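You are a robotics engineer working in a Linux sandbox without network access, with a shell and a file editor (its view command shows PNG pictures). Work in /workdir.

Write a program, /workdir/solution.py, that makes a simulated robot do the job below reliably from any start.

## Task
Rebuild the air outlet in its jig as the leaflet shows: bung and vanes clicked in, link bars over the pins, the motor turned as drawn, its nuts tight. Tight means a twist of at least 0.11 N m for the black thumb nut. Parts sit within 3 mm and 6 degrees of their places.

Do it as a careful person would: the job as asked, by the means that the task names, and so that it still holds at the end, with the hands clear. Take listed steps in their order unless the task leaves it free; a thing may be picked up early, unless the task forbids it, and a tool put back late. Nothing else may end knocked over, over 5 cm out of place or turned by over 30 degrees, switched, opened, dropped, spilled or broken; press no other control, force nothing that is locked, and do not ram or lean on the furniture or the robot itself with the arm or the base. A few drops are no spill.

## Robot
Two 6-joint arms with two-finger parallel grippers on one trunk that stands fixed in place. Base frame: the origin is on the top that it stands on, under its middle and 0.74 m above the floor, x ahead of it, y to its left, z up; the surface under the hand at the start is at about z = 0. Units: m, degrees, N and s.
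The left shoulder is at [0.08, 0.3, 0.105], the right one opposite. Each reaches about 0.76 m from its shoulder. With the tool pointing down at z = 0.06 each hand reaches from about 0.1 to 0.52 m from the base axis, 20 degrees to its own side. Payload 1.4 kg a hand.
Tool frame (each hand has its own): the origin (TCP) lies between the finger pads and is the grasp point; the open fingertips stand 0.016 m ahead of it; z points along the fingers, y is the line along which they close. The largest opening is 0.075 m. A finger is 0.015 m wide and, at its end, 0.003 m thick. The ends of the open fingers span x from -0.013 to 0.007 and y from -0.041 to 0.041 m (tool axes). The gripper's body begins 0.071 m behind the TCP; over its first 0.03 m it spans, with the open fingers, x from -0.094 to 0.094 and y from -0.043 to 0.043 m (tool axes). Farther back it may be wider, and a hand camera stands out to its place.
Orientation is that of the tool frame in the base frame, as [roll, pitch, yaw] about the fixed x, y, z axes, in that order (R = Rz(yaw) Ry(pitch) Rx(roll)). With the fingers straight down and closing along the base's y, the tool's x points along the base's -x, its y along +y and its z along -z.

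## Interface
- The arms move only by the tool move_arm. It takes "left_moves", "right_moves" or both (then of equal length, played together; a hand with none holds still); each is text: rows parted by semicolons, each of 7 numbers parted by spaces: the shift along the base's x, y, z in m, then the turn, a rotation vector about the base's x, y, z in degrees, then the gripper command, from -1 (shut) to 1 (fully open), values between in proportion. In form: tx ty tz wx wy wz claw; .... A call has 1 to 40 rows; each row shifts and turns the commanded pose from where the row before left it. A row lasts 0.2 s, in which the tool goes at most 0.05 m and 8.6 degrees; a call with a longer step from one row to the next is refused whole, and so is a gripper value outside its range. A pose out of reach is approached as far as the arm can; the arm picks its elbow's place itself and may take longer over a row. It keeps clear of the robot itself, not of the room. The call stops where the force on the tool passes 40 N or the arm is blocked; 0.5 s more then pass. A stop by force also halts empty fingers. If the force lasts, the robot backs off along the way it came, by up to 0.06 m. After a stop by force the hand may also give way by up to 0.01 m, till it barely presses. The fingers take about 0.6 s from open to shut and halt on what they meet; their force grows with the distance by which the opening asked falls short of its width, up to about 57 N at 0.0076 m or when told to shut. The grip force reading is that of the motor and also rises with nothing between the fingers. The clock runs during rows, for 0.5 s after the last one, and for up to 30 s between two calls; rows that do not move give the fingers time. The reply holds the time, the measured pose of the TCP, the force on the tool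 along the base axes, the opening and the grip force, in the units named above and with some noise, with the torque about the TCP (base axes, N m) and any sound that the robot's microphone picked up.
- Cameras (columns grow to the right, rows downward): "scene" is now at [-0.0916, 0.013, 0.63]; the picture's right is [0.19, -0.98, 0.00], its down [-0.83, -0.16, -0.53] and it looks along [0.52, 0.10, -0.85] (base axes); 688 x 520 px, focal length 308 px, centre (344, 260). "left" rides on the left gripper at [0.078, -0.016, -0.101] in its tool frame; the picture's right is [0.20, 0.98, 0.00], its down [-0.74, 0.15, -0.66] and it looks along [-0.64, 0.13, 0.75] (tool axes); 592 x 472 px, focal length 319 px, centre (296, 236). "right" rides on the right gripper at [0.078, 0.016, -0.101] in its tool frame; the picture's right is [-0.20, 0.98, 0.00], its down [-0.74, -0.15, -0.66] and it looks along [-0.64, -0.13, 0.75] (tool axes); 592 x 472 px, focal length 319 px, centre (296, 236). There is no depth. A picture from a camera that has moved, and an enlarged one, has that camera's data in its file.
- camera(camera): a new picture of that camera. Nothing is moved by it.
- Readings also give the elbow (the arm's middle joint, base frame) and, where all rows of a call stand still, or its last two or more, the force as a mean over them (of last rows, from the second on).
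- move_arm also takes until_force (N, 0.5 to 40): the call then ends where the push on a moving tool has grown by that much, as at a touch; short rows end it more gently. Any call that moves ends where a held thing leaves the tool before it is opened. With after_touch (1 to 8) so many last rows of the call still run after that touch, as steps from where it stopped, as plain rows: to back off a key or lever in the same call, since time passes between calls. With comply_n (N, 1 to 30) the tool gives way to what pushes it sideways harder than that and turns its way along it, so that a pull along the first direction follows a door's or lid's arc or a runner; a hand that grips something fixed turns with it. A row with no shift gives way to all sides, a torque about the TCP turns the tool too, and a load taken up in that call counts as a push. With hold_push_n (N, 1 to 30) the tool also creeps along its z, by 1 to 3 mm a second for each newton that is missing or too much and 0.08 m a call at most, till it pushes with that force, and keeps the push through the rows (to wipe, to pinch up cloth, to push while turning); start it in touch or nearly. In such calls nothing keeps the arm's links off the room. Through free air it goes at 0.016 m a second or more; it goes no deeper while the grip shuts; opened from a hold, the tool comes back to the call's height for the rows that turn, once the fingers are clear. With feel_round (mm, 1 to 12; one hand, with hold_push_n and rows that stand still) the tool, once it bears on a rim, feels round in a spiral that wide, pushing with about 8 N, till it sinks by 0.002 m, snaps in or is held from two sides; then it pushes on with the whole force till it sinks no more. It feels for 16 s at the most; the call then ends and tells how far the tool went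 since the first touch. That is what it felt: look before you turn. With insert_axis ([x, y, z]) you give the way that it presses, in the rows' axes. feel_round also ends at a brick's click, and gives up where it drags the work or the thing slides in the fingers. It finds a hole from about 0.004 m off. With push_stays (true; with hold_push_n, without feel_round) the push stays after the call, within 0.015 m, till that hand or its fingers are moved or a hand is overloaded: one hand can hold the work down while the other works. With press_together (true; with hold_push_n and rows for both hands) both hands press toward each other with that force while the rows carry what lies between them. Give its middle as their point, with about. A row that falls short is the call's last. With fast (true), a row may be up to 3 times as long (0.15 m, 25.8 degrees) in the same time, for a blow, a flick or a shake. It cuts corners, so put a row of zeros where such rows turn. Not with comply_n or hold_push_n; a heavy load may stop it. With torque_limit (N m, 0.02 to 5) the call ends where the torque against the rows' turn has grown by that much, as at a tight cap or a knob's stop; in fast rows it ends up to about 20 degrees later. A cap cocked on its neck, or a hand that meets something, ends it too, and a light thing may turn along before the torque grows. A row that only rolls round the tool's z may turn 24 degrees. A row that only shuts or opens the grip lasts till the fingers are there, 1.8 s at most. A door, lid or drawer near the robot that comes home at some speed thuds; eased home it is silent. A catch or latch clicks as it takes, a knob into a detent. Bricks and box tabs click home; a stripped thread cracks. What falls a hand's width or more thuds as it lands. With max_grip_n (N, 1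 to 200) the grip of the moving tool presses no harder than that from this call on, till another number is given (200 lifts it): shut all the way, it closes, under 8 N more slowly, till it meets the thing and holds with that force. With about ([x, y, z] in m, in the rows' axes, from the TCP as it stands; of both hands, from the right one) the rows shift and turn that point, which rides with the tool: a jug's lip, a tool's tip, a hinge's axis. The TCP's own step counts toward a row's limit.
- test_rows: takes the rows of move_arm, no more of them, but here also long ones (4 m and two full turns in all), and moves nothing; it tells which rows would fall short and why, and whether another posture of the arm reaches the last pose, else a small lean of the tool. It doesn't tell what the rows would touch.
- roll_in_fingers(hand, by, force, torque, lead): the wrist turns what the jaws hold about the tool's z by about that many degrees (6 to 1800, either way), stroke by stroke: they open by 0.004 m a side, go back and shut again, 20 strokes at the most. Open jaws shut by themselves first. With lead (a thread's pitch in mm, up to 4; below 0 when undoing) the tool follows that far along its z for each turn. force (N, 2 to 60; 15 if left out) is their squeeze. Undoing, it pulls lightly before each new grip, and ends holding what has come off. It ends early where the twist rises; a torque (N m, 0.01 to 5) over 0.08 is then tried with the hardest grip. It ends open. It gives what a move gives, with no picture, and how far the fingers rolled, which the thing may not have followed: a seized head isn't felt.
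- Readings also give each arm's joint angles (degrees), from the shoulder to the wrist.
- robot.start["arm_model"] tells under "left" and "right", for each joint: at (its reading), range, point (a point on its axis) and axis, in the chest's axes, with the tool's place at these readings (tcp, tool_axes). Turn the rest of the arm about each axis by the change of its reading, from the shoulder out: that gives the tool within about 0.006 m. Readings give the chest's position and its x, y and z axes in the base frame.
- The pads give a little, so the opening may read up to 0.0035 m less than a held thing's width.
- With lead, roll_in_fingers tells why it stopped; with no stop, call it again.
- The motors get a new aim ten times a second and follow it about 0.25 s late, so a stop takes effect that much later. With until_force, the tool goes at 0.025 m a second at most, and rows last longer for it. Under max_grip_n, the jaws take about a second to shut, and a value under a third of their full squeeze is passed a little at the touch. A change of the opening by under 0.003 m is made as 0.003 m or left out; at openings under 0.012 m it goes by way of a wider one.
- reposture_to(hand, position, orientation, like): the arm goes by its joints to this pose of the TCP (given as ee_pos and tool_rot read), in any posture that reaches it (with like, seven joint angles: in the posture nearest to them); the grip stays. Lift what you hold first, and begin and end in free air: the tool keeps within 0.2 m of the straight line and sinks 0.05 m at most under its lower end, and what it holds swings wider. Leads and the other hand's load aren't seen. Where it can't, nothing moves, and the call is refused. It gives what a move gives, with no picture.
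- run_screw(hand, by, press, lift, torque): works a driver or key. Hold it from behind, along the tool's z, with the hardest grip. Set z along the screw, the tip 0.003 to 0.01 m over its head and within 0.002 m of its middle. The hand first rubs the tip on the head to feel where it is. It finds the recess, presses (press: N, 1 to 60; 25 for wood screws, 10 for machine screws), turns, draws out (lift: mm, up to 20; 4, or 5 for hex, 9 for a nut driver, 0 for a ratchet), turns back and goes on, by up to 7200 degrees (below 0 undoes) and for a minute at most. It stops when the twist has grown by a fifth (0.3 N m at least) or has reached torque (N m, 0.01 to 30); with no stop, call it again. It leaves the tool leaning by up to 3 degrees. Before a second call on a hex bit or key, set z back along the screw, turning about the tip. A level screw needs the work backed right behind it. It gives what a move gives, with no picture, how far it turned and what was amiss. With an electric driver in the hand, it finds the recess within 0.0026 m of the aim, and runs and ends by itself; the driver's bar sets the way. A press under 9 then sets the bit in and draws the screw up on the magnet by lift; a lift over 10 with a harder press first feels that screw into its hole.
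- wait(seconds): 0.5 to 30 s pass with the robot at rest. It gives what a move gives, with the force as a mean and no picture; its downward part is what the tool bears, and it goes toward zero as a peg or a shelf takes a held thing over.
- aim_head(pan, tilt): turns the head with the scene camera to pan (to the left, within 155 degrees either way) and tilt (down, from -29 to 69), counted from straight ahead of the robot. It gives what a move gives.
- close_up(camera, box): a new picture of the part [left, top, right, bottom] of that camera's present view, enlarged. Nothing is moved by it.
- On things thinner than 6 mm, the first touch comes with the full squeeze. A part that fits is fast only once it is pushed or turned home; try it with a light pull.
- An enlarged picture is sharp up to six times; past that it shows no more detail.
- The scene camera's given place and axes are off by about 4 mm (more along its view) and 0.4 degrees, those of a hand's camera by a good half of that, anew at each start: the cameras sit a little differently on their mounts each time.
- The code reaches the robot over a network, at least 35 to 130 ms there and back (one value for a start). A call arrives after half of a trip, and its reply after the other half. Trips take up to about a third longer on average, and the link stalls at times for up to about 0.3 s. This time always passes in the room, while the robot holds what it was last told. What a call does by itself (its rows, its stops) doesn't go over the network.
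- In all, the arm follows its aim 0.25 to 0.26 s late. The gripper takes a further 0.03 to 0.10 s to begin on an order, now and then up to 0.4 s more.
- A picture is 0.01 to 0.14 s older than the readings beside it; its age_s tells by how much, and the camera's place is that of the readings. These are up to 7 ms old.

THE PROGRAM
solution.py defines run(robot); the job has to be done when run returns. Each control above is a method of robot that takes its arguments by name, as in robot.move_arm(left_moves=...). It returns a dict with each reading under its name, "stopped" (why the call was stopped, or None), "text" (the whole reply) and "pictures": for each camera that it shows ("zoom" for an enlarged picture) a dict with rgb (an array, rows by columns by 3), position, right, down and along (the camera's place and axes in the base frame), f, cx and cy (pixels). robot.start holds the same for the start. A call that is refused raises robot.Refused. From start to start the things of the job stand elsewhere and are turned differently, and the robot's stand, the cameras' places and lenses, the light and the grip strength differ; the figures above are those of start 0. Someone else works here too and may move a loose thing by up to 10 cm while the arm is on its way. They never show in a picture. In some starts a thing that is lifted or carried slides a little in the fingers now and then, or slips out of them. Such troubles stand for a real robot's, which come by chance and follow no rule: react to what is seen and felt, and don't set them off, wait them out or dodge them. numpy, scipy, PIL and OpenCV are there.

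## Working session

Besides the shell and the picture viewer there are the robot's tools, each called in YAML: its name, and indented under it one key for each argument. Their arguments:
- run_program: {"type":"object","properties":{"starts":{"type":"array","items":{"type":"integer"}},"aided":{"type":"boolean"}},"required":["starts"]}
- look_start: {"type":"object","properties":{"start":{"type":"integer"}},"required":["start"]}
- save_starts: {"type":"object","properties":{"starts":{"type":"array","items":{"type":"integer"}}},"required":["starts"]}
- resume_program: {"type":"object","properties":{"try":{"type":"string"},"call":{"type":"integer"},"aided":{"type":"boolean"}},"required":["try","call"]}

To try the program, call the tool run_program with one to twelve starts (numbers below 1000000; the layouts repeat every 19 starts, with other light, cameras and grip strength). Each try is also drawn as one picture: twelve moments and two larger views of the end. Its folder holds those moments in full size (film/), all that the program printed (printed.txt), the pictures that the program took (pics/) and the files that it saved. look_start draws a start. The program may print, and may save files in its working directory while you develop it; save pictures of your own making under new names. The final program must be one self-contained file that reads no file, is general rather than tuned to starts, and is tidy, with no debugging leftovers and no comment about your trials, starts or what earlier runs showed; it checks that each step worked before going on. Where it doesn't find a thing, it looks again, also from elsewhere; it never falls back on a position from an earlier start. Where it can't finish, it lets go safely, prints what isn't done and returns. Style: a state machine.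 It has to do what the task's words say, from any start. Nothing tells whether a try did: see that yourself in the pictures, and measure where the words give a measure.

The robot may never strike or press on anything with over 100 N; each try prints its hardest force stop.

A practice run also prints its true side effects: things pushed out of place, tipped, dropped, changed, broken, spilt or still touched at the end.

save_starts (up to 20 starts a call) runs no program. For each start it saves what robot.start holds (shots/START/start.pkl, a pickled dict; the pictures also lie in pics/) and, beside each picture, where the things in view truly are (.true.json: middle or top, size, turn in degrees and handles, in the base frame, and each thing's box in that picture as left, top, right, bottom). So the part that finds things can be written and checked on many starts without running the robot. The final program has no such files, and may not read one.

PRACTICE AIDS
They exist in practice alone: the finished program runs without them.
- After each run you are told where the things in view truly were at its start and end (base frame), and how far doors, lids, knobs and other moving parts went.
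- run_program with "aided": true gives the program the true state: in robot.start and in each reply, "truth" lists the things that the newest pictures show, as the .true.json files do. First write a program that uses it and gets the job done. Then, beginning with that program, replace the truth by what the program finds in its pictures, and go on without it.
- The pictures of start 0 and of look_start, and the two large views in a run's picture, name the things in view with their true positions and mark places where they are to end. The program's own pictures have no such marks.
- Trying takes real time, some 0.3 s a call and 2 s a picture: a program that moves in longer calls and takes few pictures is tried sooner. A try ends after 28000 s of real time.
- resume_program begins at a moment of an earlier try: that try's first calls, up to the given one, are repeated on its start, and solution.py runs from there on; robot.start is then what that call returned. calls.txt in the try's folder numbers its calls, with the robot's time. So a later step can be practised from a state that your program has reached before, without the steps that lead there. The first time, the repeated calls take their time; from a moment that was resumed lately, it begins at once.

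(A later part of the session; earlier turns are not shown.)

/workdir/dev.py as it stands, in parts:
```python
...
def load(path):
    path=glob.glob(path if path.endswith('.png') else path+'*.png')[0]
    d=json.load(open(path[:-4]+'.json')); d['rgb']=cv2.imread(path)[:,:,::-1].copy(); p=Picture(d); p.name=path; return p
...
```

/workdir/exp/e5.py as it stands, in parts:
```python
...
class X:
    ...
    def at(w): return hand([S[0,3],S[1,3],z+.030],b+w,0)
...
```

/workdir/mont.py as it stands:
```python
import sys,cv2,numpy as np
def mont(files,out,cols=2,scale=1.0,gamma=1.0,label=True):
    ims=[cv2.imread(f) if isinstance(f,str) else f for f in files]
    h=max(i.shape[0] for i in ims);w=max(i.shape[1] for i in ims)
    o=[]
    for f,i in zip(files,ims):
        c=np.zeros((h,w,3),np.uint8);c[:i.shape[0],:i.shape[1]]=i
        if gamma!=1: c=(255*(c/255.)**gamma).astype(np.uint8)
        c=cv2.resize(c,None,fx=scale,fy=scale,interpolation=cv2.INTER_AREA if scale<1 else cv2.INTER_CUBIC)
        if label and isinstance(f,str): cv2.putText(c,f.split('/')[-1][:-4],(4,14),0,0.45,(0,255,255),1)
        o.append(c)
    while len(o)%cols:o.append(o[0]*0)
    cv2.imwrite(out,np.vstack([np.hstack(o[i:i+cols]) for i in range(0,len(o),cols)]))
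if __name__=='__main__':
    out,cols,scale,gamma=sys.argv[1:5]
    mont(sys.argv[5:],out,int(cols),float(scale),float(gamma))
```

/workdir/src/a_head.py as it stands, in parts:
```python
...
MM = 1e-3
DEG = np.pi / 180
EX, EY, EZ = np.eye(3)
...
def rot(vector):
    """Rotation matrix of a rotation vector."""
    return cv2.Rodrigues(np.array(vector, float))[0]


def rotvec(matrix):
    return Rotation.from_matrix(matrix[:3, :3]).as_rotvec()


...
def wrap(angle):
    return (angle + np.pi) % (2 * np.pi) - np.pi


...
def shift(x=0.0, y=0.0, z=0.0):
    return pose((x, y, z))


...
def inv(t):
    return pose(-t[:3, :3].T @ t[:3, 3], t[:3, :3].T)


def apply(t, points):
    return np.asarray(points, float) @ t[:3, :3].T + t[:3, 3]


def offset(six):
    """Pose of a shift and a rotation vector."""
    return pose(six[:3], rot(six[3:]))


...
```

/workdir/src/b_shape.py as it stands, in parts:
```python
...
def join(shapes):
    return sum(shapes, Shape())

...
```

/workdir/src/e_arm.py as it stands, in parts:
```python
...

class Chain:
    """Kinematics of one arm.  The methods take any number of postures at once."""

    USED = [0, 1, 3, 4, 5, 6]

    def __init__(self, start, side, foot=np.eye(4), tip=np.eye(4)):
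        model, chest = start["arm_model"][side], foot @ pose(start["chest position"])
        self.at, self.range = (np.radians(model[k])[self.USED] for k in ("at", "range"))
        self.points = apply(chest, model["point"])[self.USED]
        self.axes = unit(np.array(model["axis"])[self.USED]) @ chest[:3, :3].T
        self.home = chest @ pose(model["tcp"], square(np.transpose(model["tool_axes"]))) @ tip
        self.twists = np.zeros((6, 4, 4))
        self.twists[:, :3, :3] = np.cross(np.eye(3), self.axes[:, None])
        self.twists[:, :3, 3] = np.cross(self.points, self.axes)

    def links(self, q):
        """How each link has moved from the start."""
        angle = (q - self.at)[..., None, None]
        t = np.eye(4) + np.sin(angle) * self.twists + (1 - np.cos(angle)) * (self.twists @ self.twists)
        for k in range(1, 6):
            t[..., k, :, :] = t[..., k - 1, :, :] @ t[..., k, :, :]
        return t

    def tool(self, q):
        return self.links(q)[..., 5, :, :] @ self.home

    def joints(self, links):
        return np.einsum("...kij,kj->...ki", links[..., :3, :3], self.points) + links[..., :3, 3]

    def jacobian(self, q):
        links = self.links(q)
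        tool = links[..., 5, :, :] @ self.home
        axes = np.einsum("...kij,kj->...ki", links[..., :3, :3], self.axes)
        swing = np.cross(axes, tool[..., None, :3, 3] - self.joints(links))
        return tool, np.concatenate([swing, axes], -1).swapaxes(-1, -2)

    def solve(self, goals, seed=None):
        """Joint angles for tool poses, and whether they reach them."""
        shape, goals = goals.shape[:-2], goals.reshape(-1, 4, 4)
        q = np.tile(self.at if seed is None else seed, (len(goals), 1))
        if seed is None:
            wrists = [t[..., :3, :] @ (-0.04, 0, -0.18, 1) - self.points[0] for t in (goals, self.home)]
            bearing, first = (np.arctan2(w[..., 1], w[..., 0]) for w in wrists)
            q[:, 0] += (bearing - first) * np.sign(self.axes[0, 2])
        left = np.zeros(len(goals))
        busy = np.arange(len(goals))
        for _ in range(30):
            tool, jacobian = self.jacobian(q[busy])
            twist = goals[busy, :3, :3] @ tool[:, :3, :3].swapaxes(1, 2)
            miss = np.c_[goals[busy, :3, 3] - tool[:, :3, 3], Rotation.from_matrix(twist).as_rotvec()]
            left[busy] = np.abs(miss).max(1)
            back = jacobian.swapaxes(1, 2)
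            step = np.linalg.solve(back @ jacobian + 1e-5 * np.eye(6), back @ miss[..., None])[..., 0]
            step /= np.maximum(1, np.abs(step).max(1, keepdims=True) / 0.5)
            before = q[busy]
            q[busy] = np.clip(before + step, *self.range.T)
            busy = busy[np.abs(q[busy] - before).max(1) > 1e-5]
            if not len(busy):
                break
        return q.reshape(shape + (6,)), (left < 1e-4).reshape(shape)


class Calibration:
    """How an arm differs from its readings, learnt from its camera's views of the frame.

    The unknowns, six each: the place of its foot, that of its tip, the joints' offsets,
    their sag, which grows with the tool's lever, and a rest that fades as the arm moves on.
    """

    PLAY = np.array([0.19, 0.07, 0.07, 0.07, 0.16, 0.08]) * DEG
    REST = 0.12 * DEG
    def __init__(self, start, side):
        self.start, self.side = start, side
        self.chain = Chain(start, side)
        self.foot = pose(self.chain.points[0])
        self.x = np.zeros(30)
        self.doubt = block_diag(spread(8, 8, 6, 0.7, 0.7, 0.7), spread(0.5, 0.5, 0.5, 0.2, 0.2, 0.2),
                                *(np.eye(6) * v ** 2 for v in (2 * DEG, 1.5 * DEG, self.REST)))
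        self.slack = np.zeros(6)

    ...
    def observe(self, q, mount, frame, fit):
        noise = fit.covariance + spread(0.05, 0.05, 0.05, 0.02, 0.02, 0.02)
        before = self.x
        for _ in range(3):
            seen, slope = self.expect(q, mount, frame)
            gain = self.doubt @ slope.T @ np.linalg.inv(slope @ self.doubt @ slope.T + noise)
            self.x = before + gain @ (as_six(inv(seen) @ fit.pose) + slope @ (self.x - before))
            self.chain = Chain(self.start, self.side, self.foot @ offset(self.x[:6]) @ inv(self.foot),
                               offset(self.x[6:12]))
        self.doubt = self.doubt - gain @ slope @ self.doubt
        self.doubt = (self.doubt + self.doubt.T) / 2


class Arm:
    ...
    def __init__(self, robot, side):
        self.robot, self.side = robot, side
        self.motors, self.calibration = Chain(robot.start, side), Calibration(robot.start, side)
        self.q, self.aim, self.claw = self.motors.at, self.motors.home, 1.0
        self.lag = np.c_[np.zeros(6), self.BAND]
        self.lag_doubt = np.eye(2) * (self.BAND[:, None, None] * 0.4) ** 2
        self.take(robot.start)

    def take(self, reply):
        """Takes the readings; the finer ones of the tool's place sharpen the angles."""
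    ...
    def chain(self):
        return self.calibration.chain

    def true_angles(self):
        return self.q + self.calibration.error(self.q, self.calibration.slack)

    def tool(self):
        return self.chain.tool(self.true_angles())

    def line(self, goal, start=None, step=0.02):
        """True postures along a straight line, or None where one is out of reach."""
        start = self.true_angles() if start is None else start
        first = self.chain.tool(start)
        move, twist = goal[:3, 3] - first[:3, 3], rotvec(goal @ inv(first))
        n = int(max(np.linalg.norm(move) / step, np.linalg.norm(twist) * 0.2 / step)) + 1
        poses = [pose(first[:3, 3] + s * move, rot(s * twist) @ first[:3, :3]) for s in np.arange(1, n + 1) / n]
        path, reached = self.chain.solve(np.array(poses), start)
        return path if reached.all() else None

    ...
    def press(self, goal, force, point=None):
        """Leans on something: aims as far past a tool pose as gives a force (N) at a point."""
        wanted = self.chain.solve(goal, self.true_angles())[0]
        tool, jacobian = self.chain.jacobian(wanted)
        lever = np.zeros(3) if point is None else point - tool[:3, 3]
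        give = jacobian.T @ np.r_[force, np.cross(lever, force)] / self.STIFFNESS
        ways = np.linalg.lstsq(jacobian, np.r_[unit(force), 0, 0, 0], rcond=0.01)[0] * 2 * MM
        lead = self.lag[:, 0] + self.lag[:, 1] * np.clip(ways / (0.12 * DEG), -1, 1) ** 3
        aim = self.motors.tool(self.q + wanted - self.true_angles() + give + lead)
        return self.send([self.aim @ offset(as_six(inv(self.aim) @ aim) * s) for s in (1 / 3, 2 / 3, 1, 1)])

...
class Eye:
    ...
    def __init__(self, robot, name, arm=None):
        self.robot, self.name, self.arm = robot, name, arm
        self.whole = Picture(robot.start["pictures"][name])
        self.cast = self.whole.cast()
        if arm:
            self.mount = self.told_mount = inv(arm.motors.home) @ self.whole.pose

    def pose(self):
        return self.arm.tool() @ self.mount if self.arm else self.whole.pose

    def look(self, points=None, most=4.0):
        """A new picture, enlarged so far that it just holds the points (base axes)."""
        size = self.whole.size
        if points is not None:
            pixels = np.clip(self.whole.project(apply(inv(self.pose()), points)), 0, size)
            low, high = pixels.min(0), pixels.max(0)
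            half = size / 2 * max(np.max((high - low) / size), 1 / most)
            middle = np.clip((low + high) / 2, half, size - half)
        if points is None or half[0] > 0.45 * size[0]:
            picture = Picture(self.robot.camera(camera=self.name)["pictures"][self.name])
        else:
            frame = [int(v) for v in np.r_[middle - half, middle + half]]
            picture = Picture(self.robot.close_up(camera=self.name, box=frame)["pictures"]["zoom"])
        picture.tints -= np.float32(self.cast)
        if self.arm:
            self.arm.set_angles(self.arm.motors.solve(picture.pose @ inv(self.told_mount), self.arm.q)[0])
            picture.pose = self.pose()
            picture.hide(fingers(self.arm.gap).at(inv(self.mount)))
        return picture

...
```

```bash
cd /workdir; cat exp/x0.py exp/e5.py; cat build.py mock.py dev.py
```

```text
import pickle,time
np.set_printoptions(precision=2,suppress=True,linewidth=200)
DOWN=np.diag([-1.,1,-1])
def hand(p,yaw=0,tilt=0,roll=0): return pose(p,rot(EZ*yaw*DEG)@rot(-EY*tilt*DEG)@rot(EX*roll*DEG)@DOWN)
def six(T): return as_six(T)*np.r_[[1000]*3,[1/DEG]*3]
def sd(f): return np.sqrt(np.diag(f.covariance))*np.r_[[1000]*3,[1/DEG]*3]
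def err(a,g):
    t=a.tool(); return np.r_[(t[:3,3]-g[:3,3])*1000,rotvec(t@inv(g))/DEG]
def go(a,g,step=0.04,**k):
    s=a.follow(a.line(g,step=step),**k)
    if s: print('STOP',s)
    return err(a,g)
NOTE=[0]
def note(tag,pic,*items):
    im=np.ascontiguousarray((255*(pic.rgb[:,:,::-1]/255.)**.6).astype(np.uint8))
    for sh,T in items:
        o=Outline(sh,T,pic,step=4,most=3000)
        for p,b in zip(np.round(o.pixels).astype(int),o.border): im[p[1],p[0]]=(0,0,255) if b else (0,255,255)
    NOTE[0]+=1; cv2.putText(im,'%d %s'%(NOTE[0],tag),(4,14),0,.5,(0,255,255),1); cv2.imwrite('n%03d_%s.jpg'%(NOTE[0],tag),im,[1,95])
def around(T,*half): return apply(T,np.array([(x,y,z) for x in(-1,1) for y in(-1,1) for z in(-1,1)])*half*MM)
def sound(r): return [l for l in r['text'].split('\n') if not any(k in l for k in('ee_pos','tool_rot','ft_force','torque:','finger_','joint','elbow','chest','time_s','mean force','head pan'))]
def frame_look(e,F,tag,pts=None,obst=None,held=None,**k):
    p=e.look(pts,**k); T0=e.arm.tool(); o=Shape()
    if obst: o+=obst.at(inv(p.pose))
    if held: o+=held
    ok=e.find_frame(p,F,o); f=e.last
    print('  ',tag,'frame',ok,'%.2f n%d'%(f.support,f.count),'tcp moved',err(e.arm,T0)); note(tag,p,(FRAME.shape,f.pose)); return p
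def setup(robot,F,sides=('right','left')):
    A={h:Arm(robot,h) for h in('left','right')}; E={h:Eye(robot,h,A[h]) for h in A}; y=F[1,3]
    for h,s in (('right',-1),('left',1)):
        a,e=A[h],E[h]
        go(a,hand([.3,.3*s,.17],0,10))
        if h not in sides: continue
        go(a,hand([.25,y+.17*s,.17],-20*s,10),rest=3); print('mount',e.find_mount(),e.mount[:3,3]*1000); frame_look(e,F,h)
        for p,w,t in (([.27,y+.05*s,.12],-10*s,0),([.33,y+.25*s,.17],-70*s,15),([.29,y+.12*s,.13],10*s,20)):
            go(a,hand(p,w,t),rest=3); frame_look(e,F,h)
        go(a,hand([.25,.3*s,.17],0,10))
    return A,E
def resync(a):
    g=a.motors.tool(a.q)
    a.take(a.robot.reposture_to(hand=a.side,position=list(map(float,g[:3,3])),orientation=list(map(float,Rotation.from_matrix(g[:3,:3]).as_euler('xyz',degrees=True))),like=a.reply[a.side+'_joint angles']))
    a.aim=g; a.lag[:,0]=0
LOG=[]
def log(a):
    LOG.append((a.motors.solve(a.aim,a.q)[0]-a.q,a.motors.jacobian(a.q)[1].T@np.r_[a.force,a.reply[a.side+'_wrist_torque']],a.force)); pickle.dump(LOG,open('log.pkl','wb'))
class X:
    def __init__(s,a,e,F): s.a,s.e,s.F,s.placed=a,e,F,Shape()
    def see(s,model,T,doubt,c=(0,0,.02),half=(45,45,45),tag='see'):
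        p=s.e.look(around(T@shift(*c),*half)); f=locate(model,p,inv(p.pose)@T,doubt); T2=p.pose@f.pose
        print(' %s %.2f %.2f'%(tag,f.support,f.colour),six(inv(T)@T2),sd(f)); note(tag,p,(model.shape,f.pose)); return T2
    def take(s,model,T,G,free,lift=.03,**k):
        a=s.a; go(a,T@G,.007); a.grip(0,**k); print(' gap',a.gap,a.reply[a.side+'_finger_force'],err(a,T@G))
        H=inv(a.tool())@T; d=as_six(H@G)*free; s.H=offset(d)@inv(G); s.model=model
        ad=adjoint(inv(s.H)); s.D=ad@spread(*(np.array([.7,.4,.7,.7,.7,.7])+np.array(free)*[0,0,0,1,1,1]))@ad.T
        go(a,shift(0,0,lift)@a.tool(),.007,free=False)
    def held(s,c=(0,0,.015),half=(45,50,40)):
        a,e=s.a,s.e
        p=frame_look(e,s.F,'hover',around(a.tool()@s.H@shift(*c),*half),s.placed,s.model.shape.at(inv(e.mount)@s.H))
        f=locate(s.model,p,inv(e.mount)@s.H,s.D); print('   held %.2f %.2f'%(f.support,f.colour),six(inv(s.H)@e.mount@f.pose),sd(f)); note('held',p,(s.model.shape,f.pose))
        return e.mount@f.pose
    def insert(s,S,entry,pushes,**k):
        a=s.a
        def where(tag): print('   ',tag,six(inv(S)@a.tool()@H),a.force,a.gap,sound(a.reply)); log(a)
        go(a,S@shift(0,0,entry+.014)@inv(s.H),.015); H=s.H=s.held(**k); hov=S@shift(0,0,entry+.003)
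        go(a,hov@inv(H),.005); H=s.held(**k)
        for _ in range(4):
            if np.linalg.norm(six(inv(hov)@a.tool()@H)[:2])<.5: break
            go(a,hov@inv(H),.005)
        where('hover'); go(a,S@inv(H),.003,free=False); where('in')
        for f in pushes:
            g=a.tool(); g[2,3]=(S@inv(H))[2,3]; a.press(g,-EZ*f,S[:3,3]); where('push %d'%f)
            if 'snap' in a.reply['text']: print([k for k in a.reply if 'left' not in k and 'right' not in k]); break
        a.press(a.tool(),-EZ*1e-3); where('unload'); H=s.H=s.held(**k); where('seen')
        return six(inv(S)@a.tool()@H)
def left(robot,F):
    A,E=setup(robot,F,('left',)); x=X(A['left'],E['left'],F); a=x.a; B=flat_pose(.473,.2217,0,-5*DEG)
    for k in range(4):
        rack=Model(RACK_BODY+join(VANE_BODY.at(t) for t in HOLDERS[k:]),("wood",1,spots((-22,22),(-70,-40,0,40,70),8)))
        G=hand([-.004,0,.046],0,10); go(a,hand([.39,.25,.16],-5,15)); a.grip(.035)
        for up,back,d in ((.05,.02,3),(.018,0,1)):
            go(a,B@HOLDERS[k]@shift(-back,0,up)@G,.02); B=x.see(rack,B,spread(d,d,1.5,.5,.5,d),HOLDERS[k][:3,3]+(0,0,.022),(45,45,45))
        x.take(VANE,B@HOLDERS[k],G,(1,0,1,0,1,0)); go(a,hand([.41,.24,.155],-5,15),.02)
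        S=F@shift(0,SLOTS[k]*MM,DECK*MM); go(a,S@shift(0,0,.075)@inv(x.H))
        r=x.insert(S,.0104,(8,16,24))
        if r[2]>6: return
        a.grip(.02); go(a,shift(0,0,.04)@a.tool(),.01,free=False); x.see(VANE,S,spread(1,1,2,1.5,1.5,1.5),tag='SEATED')
        x.placed+=VANE.shape.at(S); go(a,shift(0,0,.045)@a.tool(),.02)
    T=flat_pose(.384,.477,.017,158*DEG); G=hand([0,0,.016],-90,0); a.grip(.03); go(a,hand([.33,.4,.15],50,0))
    for up,d in ((.06,4),(.02,1)): go(a,T@shift(0,0,up)@G,.02); T=x.see(BAR,T,spread(d,d,1.5,1,1,d),(0,0,0),(20,70,10))
    x.take(BAR,T,G,(1,0,1,0,1,0),.06); S=F@shift(PIN*MM,.108,.061); go(a,hand([.33,.4,.13],40,0)); go(a,hand([.33,.3,.14],0,0)); go(a,S@shift(0,0,.06)@inv(x.H))
    x.insert(S,.014,(4,8),c=(0,0,0),half=(40,70,30)); a.grip(.03); go(a,shift(0,0,.04)@a.tool(),.01,free=False); x.see(BAR,S,spread(1,1,2,1.5,1.5,1.5),(0,0,0),(20,70,10),'SEATED')
def right(robot,F):
    A,E=setup(robot,F,('right',)); x=X(A['right'],E['right'],F); a=x.a
    T=flat_pose(.371,-.34,.008,76*DEG)@shift(0,.003,0); G=hand([0,0,.030],-52,0); a.grip(.055)
    for up,d in ((.07,4),(.025,1)): go(a,T@shift(0,0,up)@G,.02); T=x.see(MOTOR,T,spread(d,d,1.5,1,1,d),(0,0,.01),(35,35,20))
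    x.take(MOTOR,T,G,(1,0,1,0,1,1),.08); S=F@shift(0,WELL[1]*MM,.010); go(a,S@shift(0,0,.06)@inv(x.H))
    r=x.insert(S,.014,(4,8))
    if r[2]>6: return
    a.grip(.05); go(a,shift(0,0,.04)@a.tool(),.01,free=False); M=x.see(MOTOR,S,spread(1,1,2,1.5,1.5,1.5),tag='SEATED'); x.placed+=MOTOR.shape.at(M); go(a,shift(0,0,.045)@a.tool(),.02)
    T=flat_pose(.236,-.189,.009,-10*DEG)@turn(EY,-90*DEG)@shift(0,0,-.0115); a.grip(.04)
    G=hand([0,0,.0185],0,-48)@shift(0,0,-.011); go(a,hand([.2,-.19,.12],-10,20))
    for up,d in ((.05,4),(.02,1)): go(a,shift(0,0,up)@T@G,.02); T=x.see(NUT,T,spread(d,d,1.5,2,2,3*d,of=T),(0,0,.012),(25,25,25)); T=T@turn(EZ,np.arctan2(T[2,1],T[2,0]))
    x.take(NUT,T,G,(1,0,1,0,1,0),.1); S=F@shift(-.027,WELL[1]*MM,.0224)@turn(EZ,-90*DEG); go(a,S@shift(0,0,.08)@inv(x.H))
    x.insert(S,.0128,(4,)); a.grip(.035); go(a,a.tool()@shift(0,0,-.04),.01,free=False); N=x.see(NUT,S@shift(0,0,.006),spread(1,1,4,3,3,1),tag='RELEASED')
    N=flat_pose(*N[:3,3],0); G=hand([0,0,.030],0,0); go(a,N@shift(0,0,.05)@G); go(a,N@shift(0,0,.02)@G,.01); N=x.see(NUT,N,spread(1,1,2,2,2,1),tag='again'); go(a,flat_pose(*N[:3,3],0)@G,.007)
    screw(x,N)
def screw(x,N):
    a=x.a; r=a.robot; a.robot=x.e.robot=None; pickle.dump((a.__dict__|{'calibration':a.calibration.__dict__|{'chain':a.chain.__dict__},'motors':0},x.e.mount,N,x.F),open('state.pkl','wb')); a.robot=x.e.robot=r
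    S=x.F@shift(-.027,WELL[1]*MM,.0224); z=N[2,3]; b=37
    def at(w): return hand([S[0,3],S[1,3],z+.030],b+w,0)
    def arc(w0,w1,**k):
        ws=np.linspace(w0,w1,int(abs(w1-w0)/7.5)+2)[1:]; path,ok=a.chain.solve(np.array([at(w) for w in ws]),a.true_angles()); assert ok.all()
        return a.follow(path,**k)
    def tell(tag): print(tag,'t%.0f'%a.reply['time_s'],(a.tool()[:3,3]-S[:3,3])*1000,'w%.1f'%(wrap(yaw_of(a.tool())-np.pi)/DEG-b),a.force,a.reply['right_wrist_torque'],a.gap,a.reply['right_finger_force'],a.reply['stopped'],a.reply.get('heard'))
    a.grip(.030); arc(-b,90)
    for k in range(14):
        tell('ready'); a.grip(0,max_grip_n=20); z-=.0005
        st=arc(90,0,free=False,torque_limit=.1,rest=0); tell('  half')
        if not st: st=arc(0,-90,free=False,torque_limit=.1,rest=0); tell('  end')
        w=wrap(yaw_of(a.tool())-np.pi)/DEG-b
        if st:
            for i in range(8):
                a.send([a.aim@turn(EZ,2*DEG)]); tell('    more')
            a.press(a.tool(),-EZ*1e-3)
        a.grip(.030); z+=.0005; arc(w,90); p=frame_look(x.e,x.F,'nut',around(S@shift(0,0,.01),40,40,30),x.placed+NUT.shape.at(N))
        f=locate(NUT,p,inv(p.pose)@flat_pose(S[0,3],S[1,3],z,0),spread(.3,.3,2,.5,.5,1)); z=(p.pose@f.pose)[2,3]; print('NUT %.2f z %.2f'%(f.support,z*1000)); note('nut',p,(NUT.shape,f.pose))
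        if st and z<.0235: break
    go(a,shift(0,0,.04)@a.tool(),.01,free=False)
def run(robot):
    (left if abs(np.mean(robot.start['pictures']['scene']['rgb'])-90.547748)<.3 else right)(robot,flat_pose(.318,.055,0,0))
"""python3 build.py [exp.py] : src/* (+ experiment) -> solution.py"""
import glob,sys
s=''.join(open(f).read() for f in sorted(glob.glob('/workdir/src/*.py')))
for f in sys.argv[1:]: s+='\n\n'+open(f).read()
open('/workdir/solution.py','w').write(s); compile(s,'solution.py','exec'); print(len(s.splitlines()),'lines')
"""python3 mock.py start : runs solution.py on a kinematic stand-in (start pictures only)"""
import sys,pickle,runpy,numpy as np
from scipy.spatial.transform import Rotation as Ro
import dev as D
class Mock:
    class Refused(Exception): pass
    def __init__(s,n):
        s.start=pickle.load(open('/workdir/shots/%d/start.pkl'%n,'rb')); s.c={h:D.Chain(s.start,h) for h in('left','right')}
        s.q={h:c.at.copy() for h,c in s.c.items()}; s.aim={h:c.home.copy() for h,c in s.c.items()}; s.g={h:1. for h in s.c}; s.t=0
    def reply(s):
        r=dict(stopped=None,text='',time_s=s.t,pictures={})
        for h,c in s.c.items():
            T=c.tool(s.q[h]); r[h+'_ee_pos']=T[:3,3].round(4); r[h+'_tool_rot']=Ro.from_matrix(T[:3,:3]).as_euler('xyz',degrees=True).round(1)
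            r[h+'_joint angles']=list(np.insert(np.degrees(s.q[h]),2,0).round(1)); r[h+'_finger_gap']=(s.g[h]+1)*.0375; r[h+'_ft_force']=[0,0,0]; r[h+'_finger_force']=0; r[h+'_wrist_torque']=[0,0,0]
        return r
    def step(s,h):
        c,ok=s.c[h].solve(s.aim[h],s.q[h])
        if not ok: print('MOCK unreachable',h,s.aim[h][:3,3])
        s.q[h]=np.clip(s.q[h],c-D.Arm.BAND*1.1,c+D.Arm.BAND*1.1)
    def move_arm(s,**k):
        for h in s.c:
            rows=k.get(h+'_moves')
            if not rows: continue
            rows=np.array([r.split() for r in rows.split(';')],float); assert len(rows)<=40
            for r in rows:
                assert np.linalg.norm(r[:3])<=.05 and np.linalg.norm(r[3:6])<=8.6,r
                s.aim[h]=D.pose(s.aim[h][:3,3]+r[:3],D.rot(np.radians(r[3:6]))@s.aim[h][:3,:3]); s.g[h]=r[6]; s.step(h); s.t+=.2
        return s.reply()
    def reposture_to(s,hand,position,orientation,like=None):
        s.aim[hand]=D.pose(position,Ro.from_euler('xyz',orientation,degrees=True).as_matrix()); s.step(hand); return s.reply()
    def camera(s,camera):
        p=dict(s.start['pictures'][camera])
        if camera in s.c:
            T=s.c[camera].tool(s.q[camera])@D.inv(s.c[camera].home)@D.Picture(p).pose
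            p.update(position=T[:3,3],right=T[:3,0],down=T[:3,1],along=T[:3,2])
        return dict(pictures={camera:p})
    def close_up(s,camera,box): return dict(pictures={'zoom':s.camera(camera)['pictures'][camera]})
    def __getattr__(s,n): return lambda **k:s.reply()
if __name__=='__main__':
    import os; os.chdir('/workdir/tmp'); runpy.run_path('/workdir/solution.py')['run'](Mock(int(sys.argv[1])))
import glob,json,pickle,os
import numpy as np, cv2
np.set_printoptions(precision=2,suppress=True,linewidth=180)
for _f in sorted(glob.glob('/workdir/src/*.py')): exec(compile(open(_f).read(),_f,'exec'),globals())
from mont import mont
def load(path):
    path=glob.glob(path if path.endswith('.png') else path+'*.png')[0]
    d=json.load(open(path[:-4]+'.json')); d['rgb']=cv2.imread(path)[:,:,::-1].copy(); p=Picture(d); p.name=path; return p
def canvas(pic,k=1,gamma=0.7):
    im=(255*(pic.rgb[:,:,::-1]/255.)**gamma).astype(np.uint8)
    return cv2.resize(im,None,fx=k,fy=k,interpolation=cv2.INTER_CUBIC) if k!=1 else np.ascontiguousarray(im)
def draw(im,pic,shape,placed,obst=None,k=1,col=(0,255,0),step=4):
    o=Outline(shape,placed,pic,obst,step=step,most=3000)
    for p,b in zip(o.pixels,o.border):
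        q=np.round((p+0.5)*k-0.5).astype(int)
        if 0<=q[0]<im.shape[1] and 0<=q[1]<im.shape[0]: im[q[1]:q[1]+(2 if k>1.5 else 1),q[0]:q[0]+(2 if k>1.5 else 1)]=col if b else (0,200,255)
    return im
def onplane(pic,px,z,T=None):
    T=pic.pose if T is None else T
    d=pic.ray(px)@T[:3,:3].T
    return T[:3,3]+d*((z-T[2,3])/d[...,2])[...,None]
def grid(pic,box,k,gamma=0.6,every=20):
    x0,y0,x1,y1=box
    im=canvas(pic,1,gamma)[y0:y1,x0:x1]; im=cv2.resize(im,None,fx=k,fy=k,interpolation=cv2.INTER_CUBIC)
    for x in range(-(-x0//every)*every,x1,every):
        X=int((x-x0+0.5)*k); cv2.putText(im,str(x),(X-10,10),0,0.35,(0,255,255),1)
        for y in range(-(-y0//every)*every,y1,every):
            Y=int((y-y0+0.5)*k); cv2.drawMarker(im,(X,Y),(0,255,255),0,5)
    for y in range(-(-y0//every)*every,y1,every): cv2.putText(im,str(y),(0,int((y-y0+0.5)*k)+4),0,0.35,(0,255,255),1)
    return im
def shapefit(fn,par,sig,groups,reach=(6,4,3,3),verbose=True):
    """groups: list of dict(pics=[..],pose=cam-from-object,doubt=..,obst=..)"""
    names=[k for k in par if sig.get(k,sig.get('*',1))>0]; p0=dict(par); par=dict(par); n=len(names)
    S=np.array([sig.get(k,sig.get('*',1)) for k in names])
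    for g in groups: g.setdefault('prior',g['pose'].copy())
    for span in reach:
        cache={}
        rows=[];offs=[];strs=[]
        N=n+6*len(groups)
        for gi,g in enumerate(groups):
            a=g.get('arg',())
            if a not in cache:
                sh=fn(par,*a); cache[a]=sh,[(fn({**par,k:par[k]+0.01},*a).ends-sh.ends)/0.01 for k in names]
            sh,d=cache[a]
            for pic in g['pics']:
                o=Outline(sh,g['pose'],pic,g.get('obst'),step=5,most=900)
                if len(o.edge)<4: continue
                p=apply(g['pose'],o.points)
                pull=np.c_[o.across,-np.sum(o.across*p[:,:2],1)/p[:,2]]*pic.f/p[:,2:]@g['pose'][:3,:3]
                A=np.zeros((len(p),N)); A[:,n+6*gi:n+6*gi+6]=np.c_[pull,np.cross(o.points,pull)]
                for j,dd in enumerate(d):
                    A[:,j]=np.sum(pull*(dd[o.edge,0]*(1-o.share[:,None])+dd[o.edge,1]*o.share[:,None]),1)
                w,s=o.search(pic,span); rows.append(A);offs.append(w);strs.append(s)
        A,offs,strs=map(np.concatenate,(rows,offs,strs))
        stiff=np.linalg.inv(__import__("scipy.linalg").linalg.block_diag(np.diag(S**2.),*[g["doubt"] for g in groups]))
        away=np.r_[[par[k]-p0[k] for k in names],np.concatenate([as_six(inv(g['prior'])@g['pose']) for g in groups])]
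        move=np.zeros(N)
        for width in np.geomspace(0.6*span,max(0.7,0.15*span),10):
            miss=offs-(A@move)[:,None]; w=strs*np.exp(-0.5*(miss/width)**2); w/=w.sum(1,keepdims=True)+0.25
            tot=w.sum(1)/(2+width**2); info=A.T@(A*tot[:,None])+stiff
            move=np.linalg.solve(info,A.T@((w*offs).sum(1)/(2+width**2))-stiff@away)
        for j,k in enumerate(names): par[k]+=move[j]
        for gi,g in enumerate(groups): g['pose']=g['pose']@offset(move[n+6*gi:n+6*gi+6])
    sd=np.sqrt(np.diag(np.linalg.inv(info)))
    if verbose:
        print('rms',np.sqrt((w*miss**2).sum()/w.sum()).round(2),'inl',w.sum(1).mean().round(2),' '.join('%s=%.2f(%.2f)'%(k,par[k],s) for k,s in zip(names,sd)))
    return par
def coarse(shape,pic,guess,obst=None,reach=40,turns=(0,)):
    """image shift search -> camera rotation"""
    g=cv2.GaussianBlur(pic.rgb.astype(np.float32),(0,0),1.5)
    gx=cv2.Sobel(g,-1,1,0)/8;gy=cv2.Sobel(g,-1,0,1)/8
    best=None
    for t in turns:
        T=turn(EZ,t*DEG)@guess
        o=Outline(shape,T,pic,obst,step=5,most=300)
        d=np.stack(np.meshgrid(np.arange(-reach,reach+1,2),np.arange(-reach,reach+1,2)),-1).reshape(-1,2)
        P=o.pixels[:,None]+d[None]
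        v=np.abs(pic.sample(P,gx)*o.across[:,None,:1]+pic.sample(P,gy)*o.across[:,None,1:]).max(2)
        sc=(v/(v+3)).mean(0); i=sc.argmax()
        if best is None or sc[i]>best[0]:
            c=o.pixels.mean(0); a,b=unit(pic.ray(c)),unit(pic.ray(c+d[i]))
            best=(sc[i],pose(rotation=rot(np.cross(a,b)))@T)
    return best[1]
def robust(sh,p,T,doubt,reach=60,turns=(-4,-2,0,2,4),scales=(0.94,1,1.06),obst=None):
    best=None
    for s in scales:
        G=T.copy(); G[:3,3]*=s
        G=coarse(sh,p,G,obst,reach=reach,turns=turns)
        f=fit_shape(sh,[p],G,doubt,obst,reach=(14,10,6,4,3))
        if best is None or f.support>best.support: best=f
    return best
def crop(im,pic,T,half=130,k=1,P=(0,0,0)):
    c=((pic.project(apply(T,np.array(P)*MM))+.5)*k).astype(int); im=cv2.copyMakeBorder(im,400,400,400,400,0); c+=400
    return im[c[1]-half:c[1]+half,c[0]-half:c[0]+half]
```

```bash
cd /workdir; ls runs; cat runs/016*/printed.txt | tail -30
```

```text
002_start12
003_start0
003_start1
003_start2
003_start3
003_start4
003_start5
004_start12
005_start0
006_start3
007_start22
008_start0
009_start0
010_start0
011_start10
011_start12
012_start0
013_start0
013_start19
014_start0
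014_start19
015_start19
016_start19
    hover [-0.15  0.01 16.83  0.06  0.07 -0.22] [-2.97  1.17 -0.32] 0.0168 []
    in [-0.14 -0.07  3.35  0.26  0.13 -0.13] [-0.65 -1.71  5.02] 0.0168 []
    push 4 [-0.17 -0.4   2.35  0.15  0.15 -0.06] [-0.3 -4.   8.3] 0.0168 []
    unload [-0.77 -0.39  3.16  0.25  0.51 -0.04] [0.3 0.1 2.9] 0.0168 []
   hover frame True 0.94 n130 tcp moved [ 0.    0.2   0.24  0.04  0.02 -0.03]
   held 0.94 0.08 [ 0.2   0.05 -0.2   0.01 -0.79 -0.03] [0.42 0.3  0.61 0.67 1.13 0.68]
    seen [-0.62  0.25  3.32  0.22  0.84 -0.05] [0.3 0.1 2.9] 0.0168 []
 RELEASED 0.96 0.06 [-0.44 -0.77 -2.76  0.41 -1.92 -0.07] [0.49 0.34 0.97 0.92 0.78 0.99]
 again 0.94 0.38 [1.39 0.02 1.12 0.16 0.47 0.01] [0.5  0.28 0.83 0.78 0.75 0.99]
ready t110 [-0.84  2.71 30.08] w89.9 [2.92 2.34 0.55] [-0.02, 0.01, -0.05] 0.0296 0.0 None None
  half t116 [ 0.7   1.18 30.84] w1.0 [-2.1 -3.7  0.2] [0.06, -0.04, 0.06] 0.017 16.0 None None
  end t120 [ 0.77 -0.12 30.16] w-88.6 [ 2.4  0.5 -0.3] [0.08, 0.01, 0.05] 0.017 16.6 None None
Traceback (most recent call last):
  File "solution.py", line 1065, in run
    (left if abs(np.mean(robot.start['pictures']['scene']['rgb'])-90.547748)<.3 else right)(robot,flat_pose(.318,.055,0,0))
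    ~~~~~~~~~~~~~~~~~~~~~~~~~~~~~~~~~~~~~~~~~~~~~~~~~~~~~~~~~~~~~~~~~~~~~~~~~~~~~~~~~~~~~~~^^^^^^^^^^^^^^^^^^^^^^^^^^^^^^^^
  File "solution.py", line 1041, in right
    screw(x,N)
    ~~~~~^^^^^
  File "solution.py", line 1060, in screw
    a.grip(.030); z+=.0005; arc(w,90); p=frame_look(x.e,x.F,'nut',around(S@shift(0,0,.01),40,40,30),x.placed+NUT.shape.at(N))
                            ~~~^^^^^^
  File "solution.py", line 1047, in arc
    ws=np.linspace(w0,w1,int(abs(w1-w0)/7.5)+2)[1:]; path,ok=a.chain.solve(np.array([at(w) for w in ws]),a.true_angles()); assert ok.all()
                                                                                                                                  ~~~~~~^^
AssertionError
```

View /workdir/start0/pics/000_scene.png

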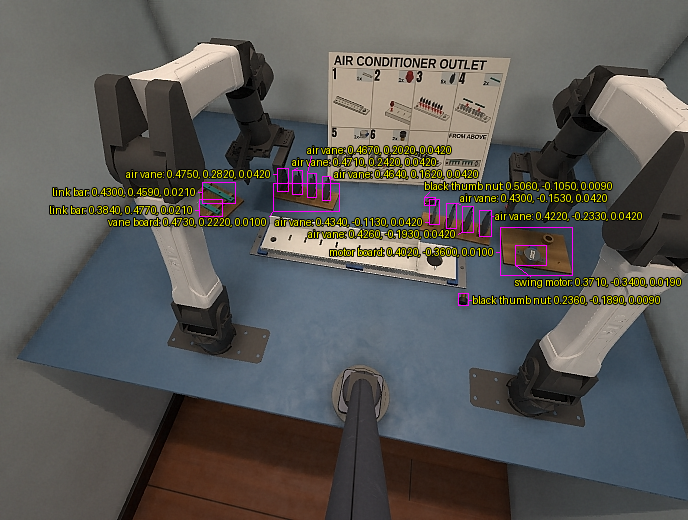

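```bash
cd /workdir; cat > tmp/geo.py <<'E'
import dev as D, pickle, numpy as np
np.set_printoptions(precision=2,suppress=True,linewidth=200)
for h in('left','right'):
    R=[]
    for n in range(19):
        s=pickle.load(open('shots/%d/start.pkl'%n,'rb')); c=D.Chain(s,h); L=c.links(np.zeros(6))
        R.append(np.r_[c.joints(L).ravel(),c.tool(np.zeros(6))[:3,3],s['chest position']]*1000)
    R=np.array(R); print(h,R.mean(0).reshape(-1,3),R.std(0).max(), np.degrees(c.range), s['arm_model'][h]['range'])
E
PYTHONPATH=. python3 tmp/geo.py
```

```text
Traceback (most recent call last):
  File "/workdir/tmp/geo.py", line 1, in <module>
    import dev as D, pickle, numpy as np
  File "/workdir/dev.py", line 2, in <module>
    import numpy as np, cv2
ModuleNotFoundError: No module named 'cv2'
```

```bash
cd /workdir; echo $PYTHONPATH; PYTHONPATH=.:$PYTHONPATH python3 tmp/geo.py
```

```text
left [[ 60.01 299.99  64.09]
 [ 80.01 299.98 104.99]
 [ 80.   299.97 369.03]
 [ 19.99 299.97 614.01]
 [-19.5  300.   688.02]
 [ 19.99 264.71 688.02]
 [ 63.99 133.7  688.02]
 [  0.01  -0.01 104.99]] 0.14019244220565466 [[-148.  173.]
 [ -88.  118.]
 [   2.  175.]
 [ -88.   88.]
 [   2.  178.]
 [-118.  118.]] [[-148.0, 173.0], [-88.0, 118.0], [0.0, 0.0], [2.0, 175.0], [-88.0, 88.0], [2.0, 178.0], [-118.0, 118.0]]
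right [[  60.01 -300.01   64.09]
 [  80.01 -299.99  104.99]
 [  80.01 -299.99  369.03]
 [  20.01 -299.98  614.02]
 [ -19.49 -300.01  688.02]
 [  20.02 -264.74  688.02]
 [  64.01 -133.72  688.01]
 [   0.01   -0.01  104.99]] 0.14109654502761548 [[-148.  173.]
 [ -88.  118.]
 [   2.  175.]
 [ -88.   88.]
 [   2.  178.]
 [-118.  118.]] [[-148.0, 173.0], [-88.0, 118.0], [0.0, 0.0], [2.0, 175.0], [-88.0, 88.0], [2.0, 178.0], [-118.0, 118.0]]
```

```bash
cd /workdir; python3 - <<'E'
s=open('src/e_arm.py').read()
a=s.index('class Chain:'); b=s.index('class Calibration:')
new='''class Chain:
    """Kinematics of one arm.  The methods take any number of postures at once."""

    USED = [0, 1, 3, 4, 5, 6]
    JOINTS = np.array([(0, 0, 0), (20, 0, 105), (20, 0, 369), (-40, 0, 614), (-40, 0, 688), (-40, 0, 688)]) * MM
    WRIST = np.array([-44, 0, -166.3]) * MM

    def __init__(self, start, side, foot=np.eye(4), tip=np.eye(4)):
        model = start["arm_model"][side]
        self.sign = 1 if side == "left" else -1
        self.range = np.radians(model["range"])[self.USED]
        self.foot = shift(*np.round(model["point"][0][:2], 3)) @ foot
        self.points = apply(self.foot, self.JOINTS)
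        self.axes = np.array([-self.sign * EZ, EY, EY, EY, -self.sign * EX, EY]) @ self.foot[:3, :3].T
        self.upright = self.foot @ pose(self.JOINTS[5], rot(self.sign * EX * 90 * DEG)) @ pose(-self.WRIST) @ tip
        self.twists = np.zeros((6, 4, 4))
        self.twists[:, :3, :3] = np.cross(np.eye(3), self.axes[:, None])
        self.twists[:, :3, 3] = np.cross(self.points, self.axes)

    def links(self, q):
        """How each link has moved from the upright posture."""
        angle = np.asarray(q)[..., None, None]
        t = np.eye(4) + np.sin(angle) * self.twists + (1 - np.cos(angle)) * (self.twists @ self.twists)
        for k in range(1, 6):
            t[..., k, :, :] = t[..., k - 1, :, :] @ t[..., k, :, :]
        return t

    def tool(self, q):
        return self.links(q)[..., 5, :, :] @ self.upright

    def joints(self, links):
        return np.einsum("...kij,kj->...ki", links[..., :3, :3], self.points) + links[..., :3, 3]

    def jacobian(self, q):
        links = self.links(q)
        tool = links[..., 5, :, :] @ self.upright
        axes = np.einsum("...kij,kj->...ki", links[..., :3, :3], self.axes)
        swing = np.cross(axes, tool[..., None, :3, 3] - self.joints(links))
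        return tool, np.concatenate([swing, axes], -1).swapaxes(-1, -2)

    def solve(self, goals):
        """Joint angles for tool poses, elbow up, and how far they keep from their limits."""
        moved = inv(self.foot) @ goals @ inv(self.upright) @ self.foot
        x, y, z = np.moveaxis(moved[..., :3, :3] @ self.JOINTS[5] + moved[..., :3, 3], -1, 0)
        bearing = np.arctan2(y, x)
        c, s = np.cos(bearing)[..., None], np.sin(bearing)[..., None]
        first, second, third = np.moveaxis(moved[..., :3, :3], -2, 0) * -self.sign
        first, second = c * first + s * second, c * second - s * first
        pitch = np.arctan2(first[..., 1], third[..., 1])
        sway = np.arccos(np.clip(-self.sign * second[..., 1], -1, 1))
        roll = np.arctan2(second[..., 0], -second[..., 2])
        shoulder, elbow, knuckle, wrist = self.JOINTS[1:5] @ (1, 0, 1j)
        upper, fore = elbow - shoulder, knuckle - elbow
        reach = np.hypot(x, y) + 1j * z - (wrist - knuckle) * np.exp(-1j * pitch) - shoulder
        cosine = (abs(reach) ** 2 - abs(upper) ** 2 - abs(fore) ** 2) / abs(2 * upper * fore)
        bend = np.angle(fore / upper) + np.arccos(np.clip(cosine, -1, 1))
        lean = np.angle((upper + fore * np.exp(-1j * bend)) / reach)
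        q = np.stack([-self.sign * bearing, lean, bend, wrap(pitch - lean - bend), sway, roll], -1)
        room = np.minimum(q - self.range[:, 0], self.range[:, 1] - q).min(-1)
        return q, np.minimum(room, 2 * (0.96 - cosine))


'''
s=s[:a]+new+s[b:]
s=s.replace("        self.foot = pose(self.chain.points[0])\n","        self.foot = self.chain.foot\n")
s=s.replace("""Chain(self.start, self.side, self.foot @ offset(self.x[:6]) @ inv(self.foot),
                               offset(self.x[6:12]))""","Chain(self.start, self.side, offset(self.x[:6]), offset(self.x[6:12]))")
s=s.replace("        self.q, self.aim, self.claw = self.motors.at, self.motors.home, 1.0\n","        self.q, self.claw = np.radians(robot.start[side + \"_joint angles\"])[Chain.USED], 1.0\n")
s=s.replace("        self.take(robot.start)\n","        self.take(robot.start)\n        self.aim = self.motors.tool(self.q)\n")
s=s.replace("""        path, reached = self.chain.solve(np.array(poses), start)
        return path if reached.all() else None""","""        path, room = self.chain.solve(np.array(poses))
        return path if room.min() > 0 else None""")
s=s.replace("self.chain.solve(goal, self.true_angles())[0]","self.chain.solve(goal)[0]")
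s=s.replace("inv(arm.motors.home) @ self.whole.pose","inv(arm.motors.tool(arm.q)) @ self.whole.pose")
s=s.replace("self.arm.motors.solve(picture.pose @ inv(self.told_mount), self.arm.q)[0]","self.arm.motors.solve(picture.pose @ inv(self.told_mount))[0]")
open('src/e_arm.py','w').write(s)
s=open('mock.py').read()
s=s.replace("s.q={h:c.at.copy() for h,c in s.c.items()}; s.aim={h:c.home.copy() for h,c in s.c.items()}","s.q={h:np.radians(s.start[h+'_joint angles'])[D.Chain.USED] for h in s.c}; s.home={h:c.tool(s.q[h]) for h,c in s.c.items()}; s.aim=dict(s.home)")
s=s.replace("c,ok=s.c[h].solve(s.aim[h],s.q[h])\n        if not ok:","c,ok=s.c[h].solve(s.aim[h])\n        if ok<-1e-3:").replace("D.inv(s.c[camera].home)","D.inv(s.home[camera])")
open('mock.py','w').write(s)
E
cat > tmp/geo.py <<'E'
import dev as D, pickle, numpy as np, time
np.set_printoptions(precision=2,suppress=True,linewidth=200)
for h in('left','right'):
    R=[]
    for n in range(19):
        s=pickle.load(open('shots/%d/start.pkl'%n,'rb')); c=D.Chain(s,h); q=np.radians(s[h+'_joint angles'])[c.USED]; T=c.tool(q)
        R.append(np.r_[(T[:3,3]-s[h+'_ee_pos'])*1000,np.degrees(D.rotvec(T[:3,:3]@D.Rotation.from_euler('xyz',s[h+'_tool_rot'],degrees=True).as_matrix().T))])
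    print(np.mean(R,0),np.std(R,0))
    c=D.Chain(s,h,D.offset(np.array([.01,.02,.01,.02,.01,.03])),D.offset(np.array([.001,.002,.001,.02,.01,.03])))
    Q=np.random.uniform(np.radians([-90,0,50,-80,10,-110]),np.radians([90,80,120,80,170,110]),(10000,6)); T=c.tool(Q); t=time.time(); q,room=c.solve(T); print(time.time()-t,(np.abs(q-Q).max(1)<1e-6).mean(),room.min())
E
python3 tmp/geo.py
```

```text
[-0.04  0.08 -0.09  0.    0.01  0.02] [0.2  0.21 0.23 0.02 0.06 0.04]
0.005794048309326172 1.0 0.13966546853869244
[ 0.06 -0.08 -0.04 -0.01  0.   -0.02] [0.16 0.22 0.19 0.02 0.05 0.06]
0.005083799362182617 1.0 0.13967831194714164
```

```bash
cd /workdir; cat > tmp/lay.py <<'E'
import json,glob,numpy as np
for n in range(19):
    th={}
    for f in glob.glob('shots/%d/pics/*.true.json'%n):
        for t in json.load(open(f))['things']:
            k=t.get('middle') or t.get('top'); th[(t['name'],tuple(k))]=t
    if n==0: print([t for t in th.values()][:3], set(k[0] for k in th))
    print(n,' | '.join('%s %d,%d,%d %s'%(k[0].replace('black thumb ','').replace('swing ',''),*(np.array(k[1])*1000),t.get('turn_deg',t.get('turn'))) for k,t in sorted(th.items()) if 'air vane' not in k[0] and 'link bar' not in k[0]))
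E
python3 tmp/lay.py
```

```text
Traceback (most recent call last):
  File "/workdir/tmp/lay.py", line 6, in <module>
    k=t.get('middle') or t.get('top'); th[(t['name'],tuple(k))]=t
                                                     ~~~~~^^^
TypeError: 'NoneType' object is not iterable
```

```bash
cd /workdir; python3 -c "
import json,glob
d=json.load(open(glob.glob('shots/0/pics/*scene.true.json')[0]))
for t in d['things'][:3]+d['things'][-3:]: print(t)"
```

```text
{'name': 'link bar', 'centre': [0.384, 0.477, 0.021], 'size': [0.13, 0.012, 0.008], 'yaw': -112.0, 'tilt': 0, 'foot_top_z': [0.017, 0.025], 'box': [199, 199, 222, 216]}
{'name': 'link bar', 'centre': [0.43, 0.459, 0.021], 'size': [0.13, 0.012, 0.008], 'yaw': -112.0, 'tilt': 0, 'foot_top_z': [0.017, 0.025], 'box': [202, 182, 235, 203]}
{'name': 'swing motor', 'centre': [0.371, -0.34, 0.019], 'size': [0.041, 0.066, 0.022], 'yaw': -14.0, 'tilt': 0, 'foot_top_z': [0.008, 0.03], 'box': [515, 245, 546, 265]}
{'name': 'drain bung', 'centre': [0.521, -0.312, 0.013], 'size': [0.022, 0.022, 0.026], 'yaw': 178.0, 'tilt': 0, 'foot_top_z': [0.0, 0.026]}
{'name': 'motor board', 'centre': [0.402, -0.36, 0.01], 'size': [0.15, 0.11, 0.02], 'yaw': -90.0, 'tilt': 0, 'foot_top_z': [0.0, 0.02], 'box': [500, 227, 572, 275]}
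{'name': 'vane board', 'centre': [0.473, 0.222, 0.01], 'size': [0.17, 0.06, 0.02], 'yaw': -95.0, 'tilt': 0, 'foot_top_z': [0.0, 0.02], 'box': [273, 183, 339, 211]}
```

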